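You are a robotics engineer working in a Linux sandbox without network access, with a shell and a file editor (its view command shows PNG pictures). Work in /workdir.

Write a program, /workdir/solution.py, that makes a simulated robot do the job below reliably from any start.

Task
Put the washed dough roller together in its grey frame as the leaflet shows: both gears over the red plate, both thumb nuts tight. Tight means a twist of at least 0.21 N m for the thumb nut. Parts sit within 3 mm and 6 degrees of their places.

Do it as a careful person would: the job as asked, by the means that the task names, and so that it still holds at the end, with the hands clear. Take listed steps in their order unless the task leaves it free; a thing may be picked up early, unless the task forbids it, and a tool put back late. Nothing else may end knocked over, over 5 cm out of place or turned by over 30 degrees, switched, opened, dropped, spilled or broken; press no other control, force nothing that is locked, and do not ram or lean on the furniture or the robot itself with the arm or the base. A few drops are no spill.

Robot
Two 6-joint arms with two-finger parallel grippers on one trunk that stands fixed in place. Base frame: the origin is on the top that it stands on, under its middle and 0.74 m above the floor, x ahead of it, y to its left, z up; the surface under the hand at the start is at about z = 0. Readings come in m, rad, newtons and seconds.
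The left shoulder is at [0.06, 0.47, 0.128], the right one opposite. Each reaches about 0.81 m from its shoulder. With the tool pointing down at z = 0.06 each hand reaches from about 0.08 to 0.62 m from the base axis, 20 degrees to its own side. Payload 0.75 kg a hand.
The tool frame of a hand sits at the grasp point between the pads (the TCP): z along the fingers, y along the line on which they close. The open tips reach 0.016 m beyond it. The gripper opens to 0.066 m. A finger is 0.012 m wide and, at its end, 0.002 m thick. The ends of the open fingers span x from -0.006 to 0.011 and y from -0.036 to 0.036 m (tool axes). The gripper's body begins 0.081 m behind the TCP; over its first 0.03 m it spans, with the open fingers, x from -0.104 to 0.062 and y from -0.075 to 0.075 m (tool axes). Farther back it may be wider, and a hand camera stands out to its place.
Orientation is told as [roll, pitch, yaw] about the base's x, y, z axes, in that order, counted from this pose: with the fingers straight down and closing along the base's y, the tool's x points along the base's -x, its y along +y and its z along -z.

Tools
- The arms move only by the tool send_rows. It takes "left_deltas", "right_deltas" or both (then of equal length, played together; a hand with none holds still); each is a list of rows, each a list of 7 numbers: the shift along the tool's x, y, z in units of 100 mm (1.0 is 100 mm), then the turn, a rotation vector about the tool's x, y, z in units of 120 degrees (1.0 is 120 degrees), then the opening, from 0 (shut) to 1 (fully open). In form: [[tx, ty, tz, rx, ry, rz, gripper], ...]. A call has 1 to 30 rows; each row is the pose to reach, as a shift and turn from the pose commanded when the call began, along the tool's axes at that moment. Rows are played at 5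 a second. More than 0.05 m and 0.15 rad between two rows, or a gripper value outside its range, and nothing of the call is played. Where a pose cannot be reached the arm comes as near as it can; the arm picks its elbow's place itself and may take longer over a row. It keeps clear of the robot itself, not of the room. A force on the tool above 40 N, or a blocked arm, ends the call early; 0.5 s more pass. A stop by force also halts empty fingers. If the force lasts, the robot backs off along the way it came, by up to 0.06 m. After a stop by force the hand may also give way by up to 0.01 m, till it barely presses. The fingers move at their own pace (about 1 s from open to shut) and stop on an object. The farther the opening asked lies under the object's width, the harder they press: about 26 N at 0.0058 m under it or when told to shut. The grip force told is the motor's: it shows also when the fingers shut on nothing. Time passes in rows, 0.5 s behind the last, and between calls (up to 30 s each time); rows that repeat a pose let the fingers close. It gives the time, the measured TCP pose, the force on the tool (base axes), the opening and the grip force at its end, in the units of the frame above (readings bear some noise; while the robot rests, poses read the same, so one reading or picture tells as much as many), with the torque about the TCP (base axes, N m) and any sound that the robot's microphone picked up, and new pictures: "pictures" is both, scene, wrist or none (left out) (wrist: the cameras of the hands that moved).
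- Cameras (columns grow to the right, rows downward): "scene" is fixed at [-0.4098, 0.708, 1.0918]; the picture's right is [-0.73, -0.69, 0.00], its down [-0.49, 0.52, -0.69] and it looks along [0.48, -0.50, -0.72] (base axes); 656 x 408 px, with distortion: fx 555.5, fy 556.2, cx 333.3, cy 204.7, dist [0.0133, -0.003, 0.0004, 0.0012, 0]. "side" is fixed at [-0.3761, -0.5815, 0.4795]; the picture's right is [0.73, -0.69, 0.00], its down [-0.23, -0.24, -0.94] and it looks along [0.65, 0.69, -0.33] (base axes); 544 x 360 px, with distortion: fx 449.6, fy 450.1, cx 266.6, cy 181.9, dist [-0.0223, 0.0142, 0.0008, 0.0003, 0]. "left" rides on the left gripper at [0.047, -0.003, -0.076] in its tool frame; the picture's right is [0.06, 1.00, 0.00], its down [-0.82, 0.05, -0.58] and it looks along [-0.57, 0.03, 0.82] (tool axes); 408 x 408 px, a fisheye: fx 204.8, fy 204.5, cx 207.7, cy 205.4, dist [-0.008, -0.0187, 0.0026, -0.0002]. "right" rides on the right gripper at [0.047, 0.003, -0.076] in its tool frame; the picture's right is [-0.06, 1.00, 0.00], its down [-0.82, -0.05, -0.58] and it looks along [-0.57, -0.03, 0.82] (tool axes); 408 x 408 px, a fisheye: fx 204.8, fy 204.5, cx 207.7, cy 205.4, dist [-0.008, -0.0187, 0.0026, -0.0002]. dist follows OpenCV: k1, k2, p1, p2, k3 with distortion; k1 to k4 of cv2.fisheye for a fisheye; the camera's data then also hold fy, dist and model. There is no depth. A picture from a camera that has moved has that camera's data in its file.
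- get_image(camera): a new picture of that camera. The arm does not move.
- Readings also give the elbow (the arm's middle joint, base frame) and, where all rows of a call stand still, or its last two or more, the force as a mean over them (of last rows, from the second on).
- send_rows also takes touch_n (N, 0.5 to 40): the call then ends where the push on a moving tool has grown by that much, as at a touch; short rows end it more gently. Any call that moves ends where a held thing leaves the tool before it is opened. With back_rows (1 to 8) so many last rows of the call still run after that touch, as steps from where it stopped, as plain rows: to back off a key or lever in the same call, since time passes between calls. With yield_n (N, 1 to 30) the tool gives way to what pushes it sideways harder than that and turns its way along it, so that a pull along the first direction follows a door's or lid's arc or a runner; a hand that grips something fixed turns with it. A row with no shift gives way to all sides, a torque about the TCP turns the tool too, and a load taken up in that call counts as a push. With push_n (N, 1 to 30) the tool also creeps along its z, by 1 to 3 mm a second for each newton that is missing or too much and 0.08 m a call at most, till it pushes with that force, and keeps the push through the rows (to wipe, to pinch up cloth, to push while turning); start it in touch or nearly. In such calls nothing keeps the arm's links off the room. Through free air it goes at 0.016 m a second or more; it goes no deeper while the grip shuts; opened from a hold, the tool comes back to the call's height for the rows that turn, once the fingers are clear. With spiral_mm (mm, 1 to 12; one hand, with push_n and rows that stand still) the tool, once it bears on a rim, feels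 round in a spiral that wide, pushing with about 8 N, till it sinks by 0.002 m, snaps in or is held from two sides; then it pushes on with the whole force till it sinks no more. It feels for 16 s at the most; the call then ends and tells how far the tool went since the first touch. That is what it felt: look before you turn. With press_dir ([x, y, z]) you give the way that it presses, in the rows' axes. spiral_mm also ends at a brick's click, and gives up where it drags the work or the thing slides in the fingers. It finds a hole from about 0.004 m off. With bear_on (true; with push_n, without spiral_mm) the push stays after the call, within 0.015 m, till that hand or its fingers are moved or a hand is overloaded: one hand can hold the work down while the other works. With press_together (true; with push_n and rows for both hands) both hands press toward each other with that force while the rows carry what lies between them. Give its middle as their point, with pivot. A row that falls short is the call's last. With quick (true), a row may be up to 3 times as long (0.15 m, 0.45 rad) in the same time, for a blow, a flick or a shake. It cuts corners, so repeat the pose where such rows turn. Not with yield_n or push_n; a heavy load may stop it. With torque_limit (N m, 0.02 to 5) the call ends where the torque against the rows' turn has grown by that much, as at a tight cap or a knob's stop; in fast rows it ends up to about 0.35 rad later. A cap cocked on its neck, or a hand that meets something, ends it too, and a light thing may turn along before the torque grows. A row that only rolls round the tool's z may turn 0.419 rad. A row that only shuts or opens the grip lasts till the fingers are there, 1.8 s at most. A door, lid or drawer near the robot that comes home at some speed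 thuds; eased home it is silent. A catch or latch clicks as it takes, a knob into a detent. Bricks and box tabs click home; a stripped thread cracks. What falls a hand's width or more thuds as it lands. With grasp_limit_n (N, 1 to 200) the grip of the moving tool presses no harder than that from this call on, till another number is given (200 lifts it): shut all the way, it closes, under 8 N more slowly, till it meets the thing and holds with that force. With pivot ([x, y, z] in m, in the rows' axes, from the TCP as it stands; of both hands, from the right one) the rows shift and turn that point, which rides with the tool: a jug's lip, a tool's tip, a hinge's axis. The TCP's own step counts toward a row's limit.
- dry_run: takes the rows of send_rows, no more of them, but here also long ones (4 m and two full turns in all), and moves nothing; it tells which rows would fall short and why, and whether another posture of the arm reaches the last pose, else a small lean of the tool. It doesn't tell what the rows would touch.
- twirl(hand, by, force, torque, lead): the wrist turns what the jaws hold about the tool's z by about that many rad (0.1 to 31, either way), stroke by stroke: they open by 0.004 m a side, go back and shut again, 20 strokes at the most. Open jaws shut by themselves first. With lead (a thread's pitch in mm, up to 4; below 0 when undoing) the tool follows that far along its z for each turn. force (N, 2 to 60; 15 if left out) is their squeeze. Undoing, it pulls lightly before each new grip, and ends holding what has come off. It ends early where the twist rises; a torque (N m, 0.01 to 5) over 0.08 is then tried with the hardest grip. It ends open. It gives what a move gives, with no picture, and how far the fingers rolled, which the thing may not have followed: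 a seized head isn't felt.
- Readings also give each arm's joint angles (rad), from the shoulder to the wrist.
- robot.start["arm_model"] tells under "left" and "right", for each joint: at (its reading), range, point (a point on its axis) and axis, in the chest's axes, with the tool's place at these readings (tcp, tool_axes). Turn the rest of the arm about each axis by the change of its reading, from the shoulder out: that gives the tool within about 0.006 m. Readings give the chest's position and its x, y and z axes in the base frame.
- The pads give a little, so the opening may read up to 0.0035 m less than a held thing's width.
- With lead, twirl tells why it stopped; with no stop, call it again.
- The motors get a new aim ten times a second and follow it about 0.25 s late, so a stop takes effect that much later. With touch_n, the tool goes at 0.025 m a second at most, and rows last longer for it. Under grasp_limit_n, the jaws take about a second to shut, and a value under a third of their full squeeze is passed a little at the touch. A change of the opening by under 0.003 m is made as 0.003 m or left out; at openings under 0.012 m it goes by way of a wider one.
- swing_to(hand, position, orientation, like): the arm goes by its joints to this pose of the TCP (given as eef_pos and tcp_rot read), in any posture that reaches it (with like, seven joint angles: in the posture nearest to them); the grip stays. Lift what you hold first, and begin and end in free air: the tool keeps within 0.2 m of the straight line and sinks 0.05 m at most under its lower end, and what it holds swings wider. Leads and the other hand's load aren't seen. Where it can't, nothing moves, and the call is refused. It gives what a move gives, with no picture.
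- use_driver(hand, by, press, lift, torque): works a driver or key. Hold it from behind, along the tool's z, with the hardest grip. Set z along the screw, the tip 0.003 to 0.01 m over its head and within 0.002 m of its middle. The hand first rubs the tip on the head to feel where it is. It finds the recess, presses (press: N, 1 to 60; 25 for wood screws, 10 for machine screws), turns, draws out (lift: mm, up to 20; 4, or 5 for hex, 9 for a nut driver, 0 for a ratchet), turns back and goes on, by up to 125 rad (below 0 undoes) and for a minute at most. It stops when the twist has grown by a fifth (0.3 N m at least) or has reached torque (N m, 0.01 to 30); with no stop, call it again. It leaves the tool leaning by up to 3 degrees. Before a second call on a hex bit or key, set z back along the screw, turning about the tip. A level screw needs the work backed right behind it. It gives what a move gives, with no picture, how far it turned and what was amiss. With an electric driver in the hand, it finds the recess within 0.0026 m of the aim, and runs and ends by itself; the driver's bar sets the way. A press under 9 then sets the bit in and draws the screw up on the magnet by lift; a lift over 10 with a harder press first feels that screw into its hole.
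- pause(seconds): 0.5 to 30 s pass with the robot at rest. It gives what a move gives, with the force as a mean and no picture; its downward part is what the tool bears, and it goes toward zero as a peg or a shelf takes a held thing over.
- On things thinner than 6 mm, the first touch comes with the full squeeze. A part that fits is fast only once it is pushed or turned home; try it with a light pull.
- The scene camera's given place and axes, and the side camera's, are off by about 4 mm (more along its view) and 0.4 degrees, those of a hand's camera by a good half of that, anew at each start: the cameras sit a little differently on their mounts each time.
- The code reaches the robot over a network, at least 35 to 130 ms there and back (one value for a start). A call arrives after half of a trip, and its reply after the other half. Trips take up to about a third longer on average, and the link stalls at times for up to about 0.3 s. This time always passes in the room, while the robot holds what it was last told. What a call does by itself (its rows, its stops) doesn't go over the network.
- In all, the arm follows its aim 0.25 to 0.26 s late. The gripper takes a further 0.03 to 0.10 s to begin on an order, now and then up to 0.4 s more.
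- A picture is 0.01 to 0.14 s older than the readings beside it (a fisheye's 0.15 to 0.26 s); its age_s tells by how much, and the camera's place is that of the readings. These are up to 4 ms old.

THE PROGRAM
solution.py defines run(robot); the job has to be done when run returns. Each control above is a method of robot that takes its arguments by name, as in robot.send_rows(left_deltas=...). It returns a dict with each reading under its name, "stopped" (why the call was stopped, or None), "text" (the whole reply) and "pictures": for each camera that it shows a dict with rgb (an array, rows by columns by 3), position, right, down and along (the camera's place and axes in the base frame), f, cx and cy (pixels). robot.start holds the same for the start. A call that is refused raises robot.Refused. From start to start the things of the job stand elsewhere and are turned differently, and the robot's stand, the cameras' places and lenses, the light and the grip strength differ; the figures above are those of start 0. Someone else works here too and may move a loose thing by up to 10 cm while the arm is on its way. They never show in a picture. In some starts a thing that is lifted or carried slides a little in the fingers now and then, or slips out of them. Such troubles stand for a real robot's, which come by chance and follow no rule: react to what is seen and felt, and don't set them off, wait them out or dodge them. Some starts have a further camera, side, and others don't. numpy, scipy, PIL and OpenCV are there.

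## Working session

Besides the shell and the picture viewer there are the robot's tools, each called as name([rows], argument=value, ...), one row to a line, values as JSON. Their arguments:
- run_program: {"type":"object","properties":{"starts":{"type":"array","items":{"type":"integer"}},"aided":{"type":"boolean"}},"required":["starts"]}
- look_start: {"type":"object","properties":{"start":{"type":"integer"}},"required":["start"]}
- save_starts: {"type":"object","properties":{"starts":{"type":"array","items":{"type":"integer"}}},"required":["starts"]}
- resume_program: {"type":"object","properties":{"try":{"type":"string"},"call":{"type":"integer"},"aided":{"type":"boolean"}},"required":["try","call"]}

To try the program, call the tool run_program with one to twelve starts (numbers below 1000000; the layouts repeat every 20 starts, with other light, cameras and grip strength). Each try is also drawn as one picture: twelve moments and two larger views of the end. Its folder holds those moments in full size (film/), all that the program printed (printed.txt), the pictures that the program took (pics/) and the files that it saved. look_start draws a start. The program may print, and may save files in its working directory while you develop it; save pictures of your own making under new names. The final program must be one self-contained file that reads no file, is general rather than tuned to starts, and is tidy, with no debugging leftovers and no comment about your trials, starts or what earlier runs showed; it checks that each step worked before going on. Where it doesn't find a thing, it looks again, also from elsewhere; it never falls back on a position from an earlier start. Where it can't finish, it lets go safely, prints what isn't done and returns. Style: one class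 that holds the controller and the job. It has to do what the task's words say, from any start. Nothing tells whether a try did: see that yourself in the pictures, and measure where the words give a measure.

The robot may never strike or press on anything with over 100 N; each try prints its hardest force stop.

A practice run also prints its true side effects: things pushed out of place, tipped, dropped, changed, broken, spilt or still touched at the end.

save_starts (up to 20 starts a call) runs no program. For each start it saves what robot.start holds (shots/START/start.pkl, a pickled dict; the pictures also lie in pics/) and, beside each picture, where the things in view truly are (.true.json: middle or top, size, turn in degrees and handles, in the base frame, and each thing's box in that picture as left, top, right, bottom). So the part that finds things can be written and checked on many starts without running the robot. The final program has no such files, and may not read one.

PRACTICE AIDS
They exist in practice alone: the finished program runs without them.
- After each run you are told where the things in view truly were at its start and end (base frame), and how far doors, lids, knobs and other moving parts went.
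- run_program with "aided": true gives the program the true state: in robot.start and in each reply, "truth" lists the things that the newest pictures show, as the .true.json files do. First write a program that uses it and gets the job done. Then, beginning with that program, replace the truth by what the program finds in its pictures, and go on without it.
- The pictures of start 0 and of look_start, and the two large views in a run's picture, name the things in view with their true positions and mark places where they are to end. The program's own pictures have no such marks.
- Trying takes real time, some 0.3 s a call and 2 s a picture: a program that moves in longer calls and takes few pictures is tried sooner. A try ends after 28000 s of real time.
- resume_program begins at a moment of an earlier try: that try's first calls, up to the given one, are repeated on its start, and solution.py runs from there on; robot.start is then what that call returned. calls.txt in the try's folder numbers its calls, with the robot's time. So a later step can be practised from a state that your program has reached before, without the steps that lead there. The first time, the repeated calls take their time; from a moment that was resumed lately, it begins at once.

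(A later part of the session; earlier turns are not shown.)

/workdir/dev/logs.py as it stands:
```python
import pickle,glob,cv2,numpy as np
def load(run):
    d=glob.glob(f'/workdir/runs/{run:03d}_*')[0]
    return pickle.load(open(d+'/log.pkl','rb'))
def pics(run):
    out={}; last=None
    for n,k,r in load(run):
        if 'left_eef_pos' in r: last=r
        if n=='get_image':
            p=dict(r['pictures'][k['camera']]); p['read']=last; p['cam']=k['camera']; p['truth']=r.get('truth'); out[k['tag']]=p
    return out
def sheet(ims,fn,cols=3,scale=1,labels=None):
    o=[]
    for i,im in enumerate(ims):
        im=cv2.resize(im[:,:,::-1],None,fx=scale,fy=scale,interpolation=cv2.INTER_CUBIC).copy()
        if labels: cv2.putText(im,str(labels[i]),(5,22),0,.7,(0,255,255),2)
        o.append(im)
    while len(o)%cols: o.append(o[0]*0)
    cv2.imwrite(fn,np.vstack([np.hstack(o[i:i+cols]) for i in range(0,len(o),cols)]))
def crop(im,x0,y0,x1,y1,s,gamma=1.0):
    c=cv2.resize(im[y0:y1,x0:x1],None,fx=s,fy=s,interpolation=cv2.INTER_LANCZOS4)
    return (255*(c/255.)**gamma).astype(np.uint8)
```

```bash
cd /workdir; cat dev/t11.py; cat dev/cal0.py; cat shots/0/all.json | head -c 3500; ls runs runs/004* shots/0 shots/0/pics
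```

```text
from cal0 import *
np.set_printoptions(suppress=True,precision=2,linewidth=160)
P4=pics(4)
# endpoints: tip-near, tip-far, far strut, outer a, outer b, rail
L=np.array([[7.85,.43,14.86],[-1.56,.43,14.84],[-22,6.1,-46],[8,1.2,14.8],[14,17,-22],[-18.85,0,-70.13]])*1e-3
def pts(L,w):
    X=[];D=[]
    for s in(1,-1):
        Q=L[:5]*[1,s,1]+[0,s*w/2,0]
        for a,b,t in((0,1,np.linspace(.15,.85,8)),(1,2,np.linspace(.05,.95,30)),(3,4,np.linspace(.08,.95,25))):
            X.append(Q[a]+t[:,None]*(Q[b]-Q[a])); D.append(np.tile((Q[b]-Q[a])/np.linalg.norm(Q[b]-Q[a]),(len(t),1)))
    X.append(L[5]+np.linspace(-1,1,30)[:,None]*[0,w/2+.004,0]); D.append(np.tile([0,1.,0],(30,1)))
    return np.vstack(X),np.vstack(D)
cams=[];obs=[]
for s in range(20):
    st=pickle.load(open(f'../shots/{s}/start.pkl','rb'))
    for h in('right','left'):
        p=st['pictures'][h]; M0=inv(pose(st,h))@camT(p); cams.append([M0,M0.copy()]); obs.append((len(cams)-1,View(p),st[h+'_gripper_width']))
for t in('F0.75','F0.5','F0.25','F1'): obs.append((0,View(P4[t]),P4[t]['read']['right_gripper_width']))
print(np.std([c[0][:3,3] for c in cams[::2]],0)*1e3,np.mean([c[0][:3,3] for c in cams[::2]],0)*1e3,np.mean([c[0][:3,3] for c in cams[1::2]],0)*1e3,Rot.from_matrix([c[0][:3,:3] for c in cams[::2]]).mean().as_rotvec()*1e3,Rot.from_matrix([c[0][:3,:3] for c in cams[1::2]]).mean().as_rotvec()*1e3)
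cams[0][1]=Mc['right']@expo(MNT['right'])
m=L.size
for it,sig in enumerate((8,8,6,5,4,3,2,1.5,1,1,.8,.7,.7,.7)):
    H=np.zeros((m+6*len(cams),)*2); b=np.zeros(len(H)); H[:m,:m]+=np.eye(m)/(.001 if it>4 else .00005)**2; qs=[];rs=[]
    for i,v,w in obs:
        T=inv(cams[i][1]); X0,D=pts(L,w); X=xf(T,X0); uv,n=normals(v,X,D@T[:3,:3].T); r,wt=measure(v,uv,n,sig); G=jac(v,X,n,uv)
        JL=np.array([(((pts(L+1e-5*e.reshape(L.shape),w)[0]-X0)/1e-5)@T[:3,:3].T*G).sum(1) for e in np.eye(m)]).T
        Jm=np.c_[JL,-G,-np.cross(X,G)]; ix=np.r_[np.arange(m),m+6*i+np.arange(6)]; s2=(sig*.5)**2
        H[np.ix_(ix,ix)]+=(Jm.T*wt)@Jm/s2; b[ix]+=(Jm.T*wt)@r/s2; qs.append(wt.mean()); rs.append(np.sqrt((wt*r*r).sum()/wt.sum()))
    E=[]
    for i,(M0,M) in enumerate(cams):
        D=inv(M0)@M; e=np.r_[D[:3,3],Rot.from_matrix(D[:3,:3]).as_rotvec()]; E.append(e); ix=m+6*i+np.arange(6); W=1/np.array([.002]*3+[.003]*3)**2
        H[ix,ix]+=W; b[ix]-=W*e
    d=np.linalg.solve(H,b); L=L+d[:m].reshape(L.shape)
    for i,c in enumerate(cams): c[1]=c[1]@expo(d[m+6*i:m+6*i+6])
print(L*1e3,np.round(qs,2),np.round(rs,2)); E=np.array(E)*1e3; print(E[:6],E.std(0),E[::2].mean(0),E[1::2].mean(0))
ims=[]
for i,v,w in [obs[0],obs[1],obs[7],obs[-2]]:
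    c=crop(v.p['rgb'],0,130,408,408,2.5,.6)
    for u in (v.proj(xf(inv(cams[i][1]),pts(L,w)[0]))-[0,130]+.5)*2.5-.5: cv2.circle(c,(int(u[0]*8),int(u[1]*8)),8,(255,0,0),-1,cv2.LINE_AA,3)
    ims.append(c)
sheet(ims,'../v/a.png',2,.8)
from models import *; from logs import *; from kin import *
Mc={'right':mk(Rot.from_rotvec([-.470,-.497,1.574]).as_matrix(),[.0473,.003,-.0757]),'left':mk(Rot.from_rotvec([-.489,-.460,1.458]).as_matrix(),[.0468,-.0029,-.0766])}
OFF={'left':np.array([-7.6,2.2,-1.5,22.1,-20.8,8])*1e-3,'right':np.array([7.54,-.5,-2.5,-29.5,-13.3,50.7])*1e-3}
MNT={'left':np.array([.44,-.41,.47,.04,2.13,1.07])*1e-3,'right':np.array([.02,2.17,-3.17,-2.92,2.4,3.4])*1e-3}
st0=pickle.load(open('/workdir/shots/0/start.pkl','rb')); kin={h:Kin(st0,h) for h in('left','right')}
def tool(r,h): return kin[h].fk(kin[h].ik(pose(r,h),np.array(r[h+'_joint angles'])[J])+OFF[h])
def cam(p): return tool(p['read'],p['cam'])@Mc[p['cam']]@expo(MNT[p['cam']])
def ortho(p,T,o,a,b,ra,rb,s=5,gamma=.5,grid=10):
    """T: object->camera; plane through o with axes a,b (mm)"""
    A,B=np.meshgrid(np.arange(ra[0],ra[1],1/s),np.arange(rb[0],rb[1],1/s)); X=(np.array(o)+A.reshape(-1,1)*np.array(a)+B.reshape(-1,1)*np.array(b))*1e-3
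    uv=proj_c(p,xf(T,X)).astype(np.float32); im=cv2.remap(p['rgb'],uv[:,0].reshape(A.shape),uv[:,1].reshape(A.shape),cv2.INTER_CUBIC); im=(255*(im/255.)**gamma).astype(np.uint8)
    ov=im.copy()
    for x in range(int(np.ceil(ra[0]/grid))*grid,int(ra[1]),grid): cv2.line(ov,(int((x-ra[0])*s),0),(int((x-ra[0])*s),9999),(255,0,0) if x==0 else (0,80,255),1); cv2.putText(im,str(x),(int((x-ra[0])*s)+2,12),0,.4,(0,0,0),1)
    for y in range(int(np.ceil(rb[0]/grid))*grid,int(rb[1]),grid): cv2.line(ov,(0,int((y-rb[0])*s)),(9999,int((y-rb[0])*s)),(255,0,0) if y==0 else (0,80,255),1); cv2.putText(im,str(y),(2,int((y-rb[0])*s)-2),0,.4,(0,0,0),1)
    return cv2.addWeighted(im,.65,ov,.35,0)
[{"name": "lower bearing block", "centre": [0.151, 0.135, 0.009], "size": [0.023, 0.038, 0.018], "yaw": 105.0, "tilt": 0, "foot_top_z": [0.0, 0.018], "box": [207, 5, 227, 28]}, {"name": "lower bearing block", "centre": [0.443, -0.132, 0.009], "size": [0.023, 0.038, 0.018], "yaw": 74.0, "tilt": 0, "foot_top_z": [0.0, 0.018], "box": [74, 159, 88, 180]}, {"name": "middle bearing block", "centre": [0.109, -0.023, 0.021], "size": [0.023, 0.038, 0.041], "yaw": -29.0, "tilt": 0, "foot_top_z": [0.0, 0.041], "box": [94, -12, 147, 23]}, {"name": "middle bearing block", "centre": [0.127, -0.113, 0.021], "size": [0.023, 0.038, 0.041], "yaw": 94.0, "tilt": 0, "foot_top_z": [0.0, 0.041], "box": [49, 1, 107, 48]}, {"name": "upper bearing block", "centre": [0.138, 0.071, 0.019], "size": [0.023, 0.038, 0.038], "yaw": 54.0, "tilt": 0, "foot_top_z": [0.0, 0.038], "box": [156, -7, 193, 24]}, {"name": "upper bearing block", "centre": [0.512, -0.27, 0.019], "size": [0.023, 0.038, 0.038], "yaw": 116.0, "tilt": 0, "foot_top_z": [0.0, 0.038], "box": [37, 187, 50, 197]}, {"name": "handwheel roller", "centre": [0.142, 0.269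, 0.036], "size": [0.193, 0.056, 0.056], "yaw": -76.0, "tilt": 9, "foot_top_z": [0.004, 0.068], "box": [235, -4, 370, 72]}, {"name": "plain roller", "centre": [0.227, 0.299, 0.036], "size": [0.176, 0.04, 0.04], "yaw": -76.0, "tilt": 9, "foot_top_z": [0.013, 0.059], "box": [259, 45, 368, 110]}, {"name": "dough chute", "centre": [0.396, 0.149, 0.017], "size": [0.092, 0.056, 0.034], "yaw": -129.0, "tilt": 0, "foot_top_z": [0.0, 0.034], "box": [182, 125, 246, 183]}, {"name": "dough chute", "centre": [0.35, -0.195, 0.017], "size": [0.092, 0.056, 0.034], "yaw": -93.0, "tilt": 0, "foot_top_z": [0.0, 0.034], "box": [26, 111, 74, 156]}, {"name": "bridge bar", "centre": [0.412, -0.015, 0.006], "size": [0.154, 0.076, 0.012], "yaw": -87.0, "tilt": 0, "foot_top_z": [0.0, 0.012], "box": [87, 132, 170, 179]}, {"name": "thumb nut", "centre": [0.599, 0.288, 0.008], "size": [0.03, 0.03, 0.016], "yaw": 32.0, "tilt": 0, "foot_top_z": [0.0, 0.016], "box": [258, 234, 272, 245]}, {"name": "thumb nut", "centre": [0.188, -0.162, 0.008], "size": [0.03, 0.03, 0.016], "yaw": 17.0, "tilt": 0, "foot_top_z": [0.0, 0.016], "box": [48, 44, 72, 70]}, {"name": "dough roller leaflet", "centre": [0.577, 0.006, 0.133], "size": [0.42, 0.193, 0.265], "yaw": -90.0, "tilt": 0, "foot_top_z": [0.0, 0.265], "box": [34, 179, 250, 352]}, {"name": "roller rest", "centre": [0.181, 0.294, 0.02], "size": [0.15, 0.16, 0.039], "yaw": -76.0, "tilt": 0, "foot_top_z": [0.0, 0.039], "box": [251, -4, 384, 120]}]runs:
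002_start5
003_start0
004_start0
005_start0
005_start16
005_start9
006_start0

runs/004_start0:
calls.txt
film
film.png
log.pkl
pics
printed.txt
solution.py

shots/0:
all.json
pics
start.pkl

shots/0/pics:
000_left.json
000_left.png
000_left.true.json
000_right.json
000_right.png
000_right.true.json
000_scene.json
000_scene.png
000_scene.true.json
000_side.json
000_side.png
000_side.true.json
```

View /workdir/start0/pics/000_scene.png

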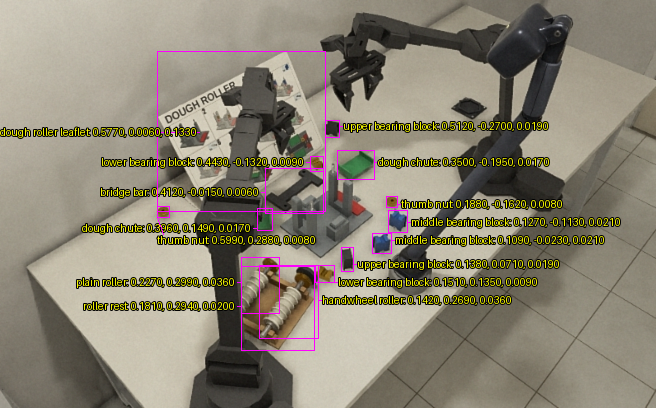

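```bash
cd /workdir/dev; cat > t14.py <<'E'
from logs import *
P3=pics(3); P4=pics(4)
print(list(P3),list(P4))
k=[t for t in P4 if t[0] in 'GPQ'][:20]
sheet([P4[t]['rgb'] for t in k],'../v/a.png',5,.9,k)
k=[t for t in P3 if t[0] in 'RL'][:30]
sheet([P3[t]['rgb'] for t in k],'../v/b.png',6,.75,k)
E
python t14.py; cat ../runs/004_start0/calls.txt | head -20; python - <<'E'
import pickle
s=pickle.load(open('/workdir/shots/0/start.pkl','rb'))
print(s.keys()); print(s['arm_model']['right']); print({k:v for k,v in s['pictures']['right'].items() if k!='rgb'}); print(s['text'][:1500])
E
```

```text
['R0', 'R1', 'R2', 'R3', 'R4', 'R5', 'R6', 'R7', 'R8', 'R9', 'R10', 'R11', 'R12', 'R13', 'R14', 'R15', 'R16', 'L0', 'L1', 'L2', 'L3', 'L4', 'L5', 'L6', 'L7', 'L8', 'L9', 'L10', 'L11', 'L12', 'L13'] ['F0.75', 'F0.5', 'F0.25', 'F0', 'F1', 'G0', 'G1', 'G2', 'G3', 'G4', 'G5', 'G6', 'P0', 'P1', 'P2', 'P3', 'P4', 'P5', 'P6', 'P7', 'P8', 'P9', 'P10', 'P11', 'Q0']
1 1.5 s swing_to
2 2.7 s swing_to
3 3.5 s send_rows
4 4.4 s send_rows
5 5.2 s send_rows
6 6.1 s send_rows
7 7.0 s send_rows
8 7.8 s send_rows
9 8.7 s send_rows
10 9.6 s send_rows
11 10.5 s send_rows
12 11.3 s send_rows
13 12.2 s send_rows
14 13.1 s send_rows
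15 13.9 s send_rows
16 14.8 s send_rows
17 15.7 s send_rows
18 16.5 s send_rows
19 17.5 s send_rows
20 18.3 s send_rows
dict_keys(['stopped', 'text', 'clock', 'left_eef_pos', 'left_tcp_rot', 'left_ft_force', 'left_torque', 'left_gripper_width', 'left_finger_force', 'left_joint angles', 'left_elbow', 'right_eef_pos', 'right_tcp_rot', 'right_ft_force', 'right_torque', 'right_gripper_width', 'right_finger_force', 'right_joint angles', 'right_elbow', 'chest position', 'chest axes', 'pictures', 'arm_model'])
{'at': [0.88383, 0.20612, 0.0, 1.11719, -0.00105, 1.82823, 0.88174], 'range': [[-3.05433, 3.05433], [-1.81514, 1.22173], [0.0, 0.0], [0.03491, 3.10669], [-3.05433, 3.05433], [-1.8326, 2.19911], [-3.05433, 3.05433]], 'point': [[0.06, -0.47, -0.048], [0.06, -0.47, 0.0], [0.06, -0.47, 0.0], [0.1359, -0.3775, 0.2815], [0.2589, -0.2275, 0.3305], [0.3204, -0.1526, 0.355], [0.3198, -0.1534, 0.2502]], 'axis': [[0.0, 0.0, 1.0], [-0.7732, 0.6342, 0.0], [0.0, 0.0, 0.0], [-0.7732, 0.6342, 0.0], [0.6149, 0.7496, 0.2449], [-0.773, 0.6344, -0.0011], [-0.0055, -0.0084, -1.0]], 'slides': [False, False, False, False, False, False, False], 'tcp': [0.3194, -0.1542, 0.1552], 'tool_axes': [[-1.0, -0.001, 0.0047], [-0.001, 1.0, -0.0084], [-0.0047, -0.0084, -1.0]]}
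{'position': array([ 0.2724, -0.1505,  0.3591]), 'right': array([ 0.0575,  0.9983, -0.0079]), 'down': array([ 0.82  , -0.0427,  0.5707]), 'along': array([ 0.5694, -0.0393, -0.821 ]), 'f': 204.8, 'cx': 207.7, 'cy': 205.4, 'fy': 204.5, 'dist': array([-0.008 , -0.0187,  0.0026, -0.0002]), 'model': 'fisheye', 'age_s': 0.195}
clock: 0.0
left_eef_pos: [0.3258, 0.1403, 0.282]
left_tcp_rot: [0.012, 0.01, -0.002]
left_ft_force: [-0.1, 0.4, -1.8]
left_torque: [0.0, -0.02, 0.01]
left_gripper_width: 0.0659
left_finger_force: 0.0
left_joint angles: [0.892, 0.271, 0.0, 1.028, 0.0, 1.859, 0.89]
left_elbow: [0.1471, 0.3631, 0.401]
right_eef_pos: [0.3192, -0.1542, 0.2834]
right_tcp_rot: [-0.009, 0.005, 0.0]
right_ft_force: [0.0, 0.2, -0.4]
right_torque: [-0.01, 0.03, -0.03]
right_gripper_width: 0.0659
right_finger_force: 0.2
right_joint angles: [0.883, 0.206, 0.0, 1.117, -0.002, 1.829, 0.881]
right_elbow: [0.1359, -0.377, 0.4088]
chest position: [-0.0002, 0.0002, 0.1281]
chest axes: [[1.0, -0.0002, 0.0], [0.0002, 1.0, 0.0], [0.0, 0.0, 1.0]]
```

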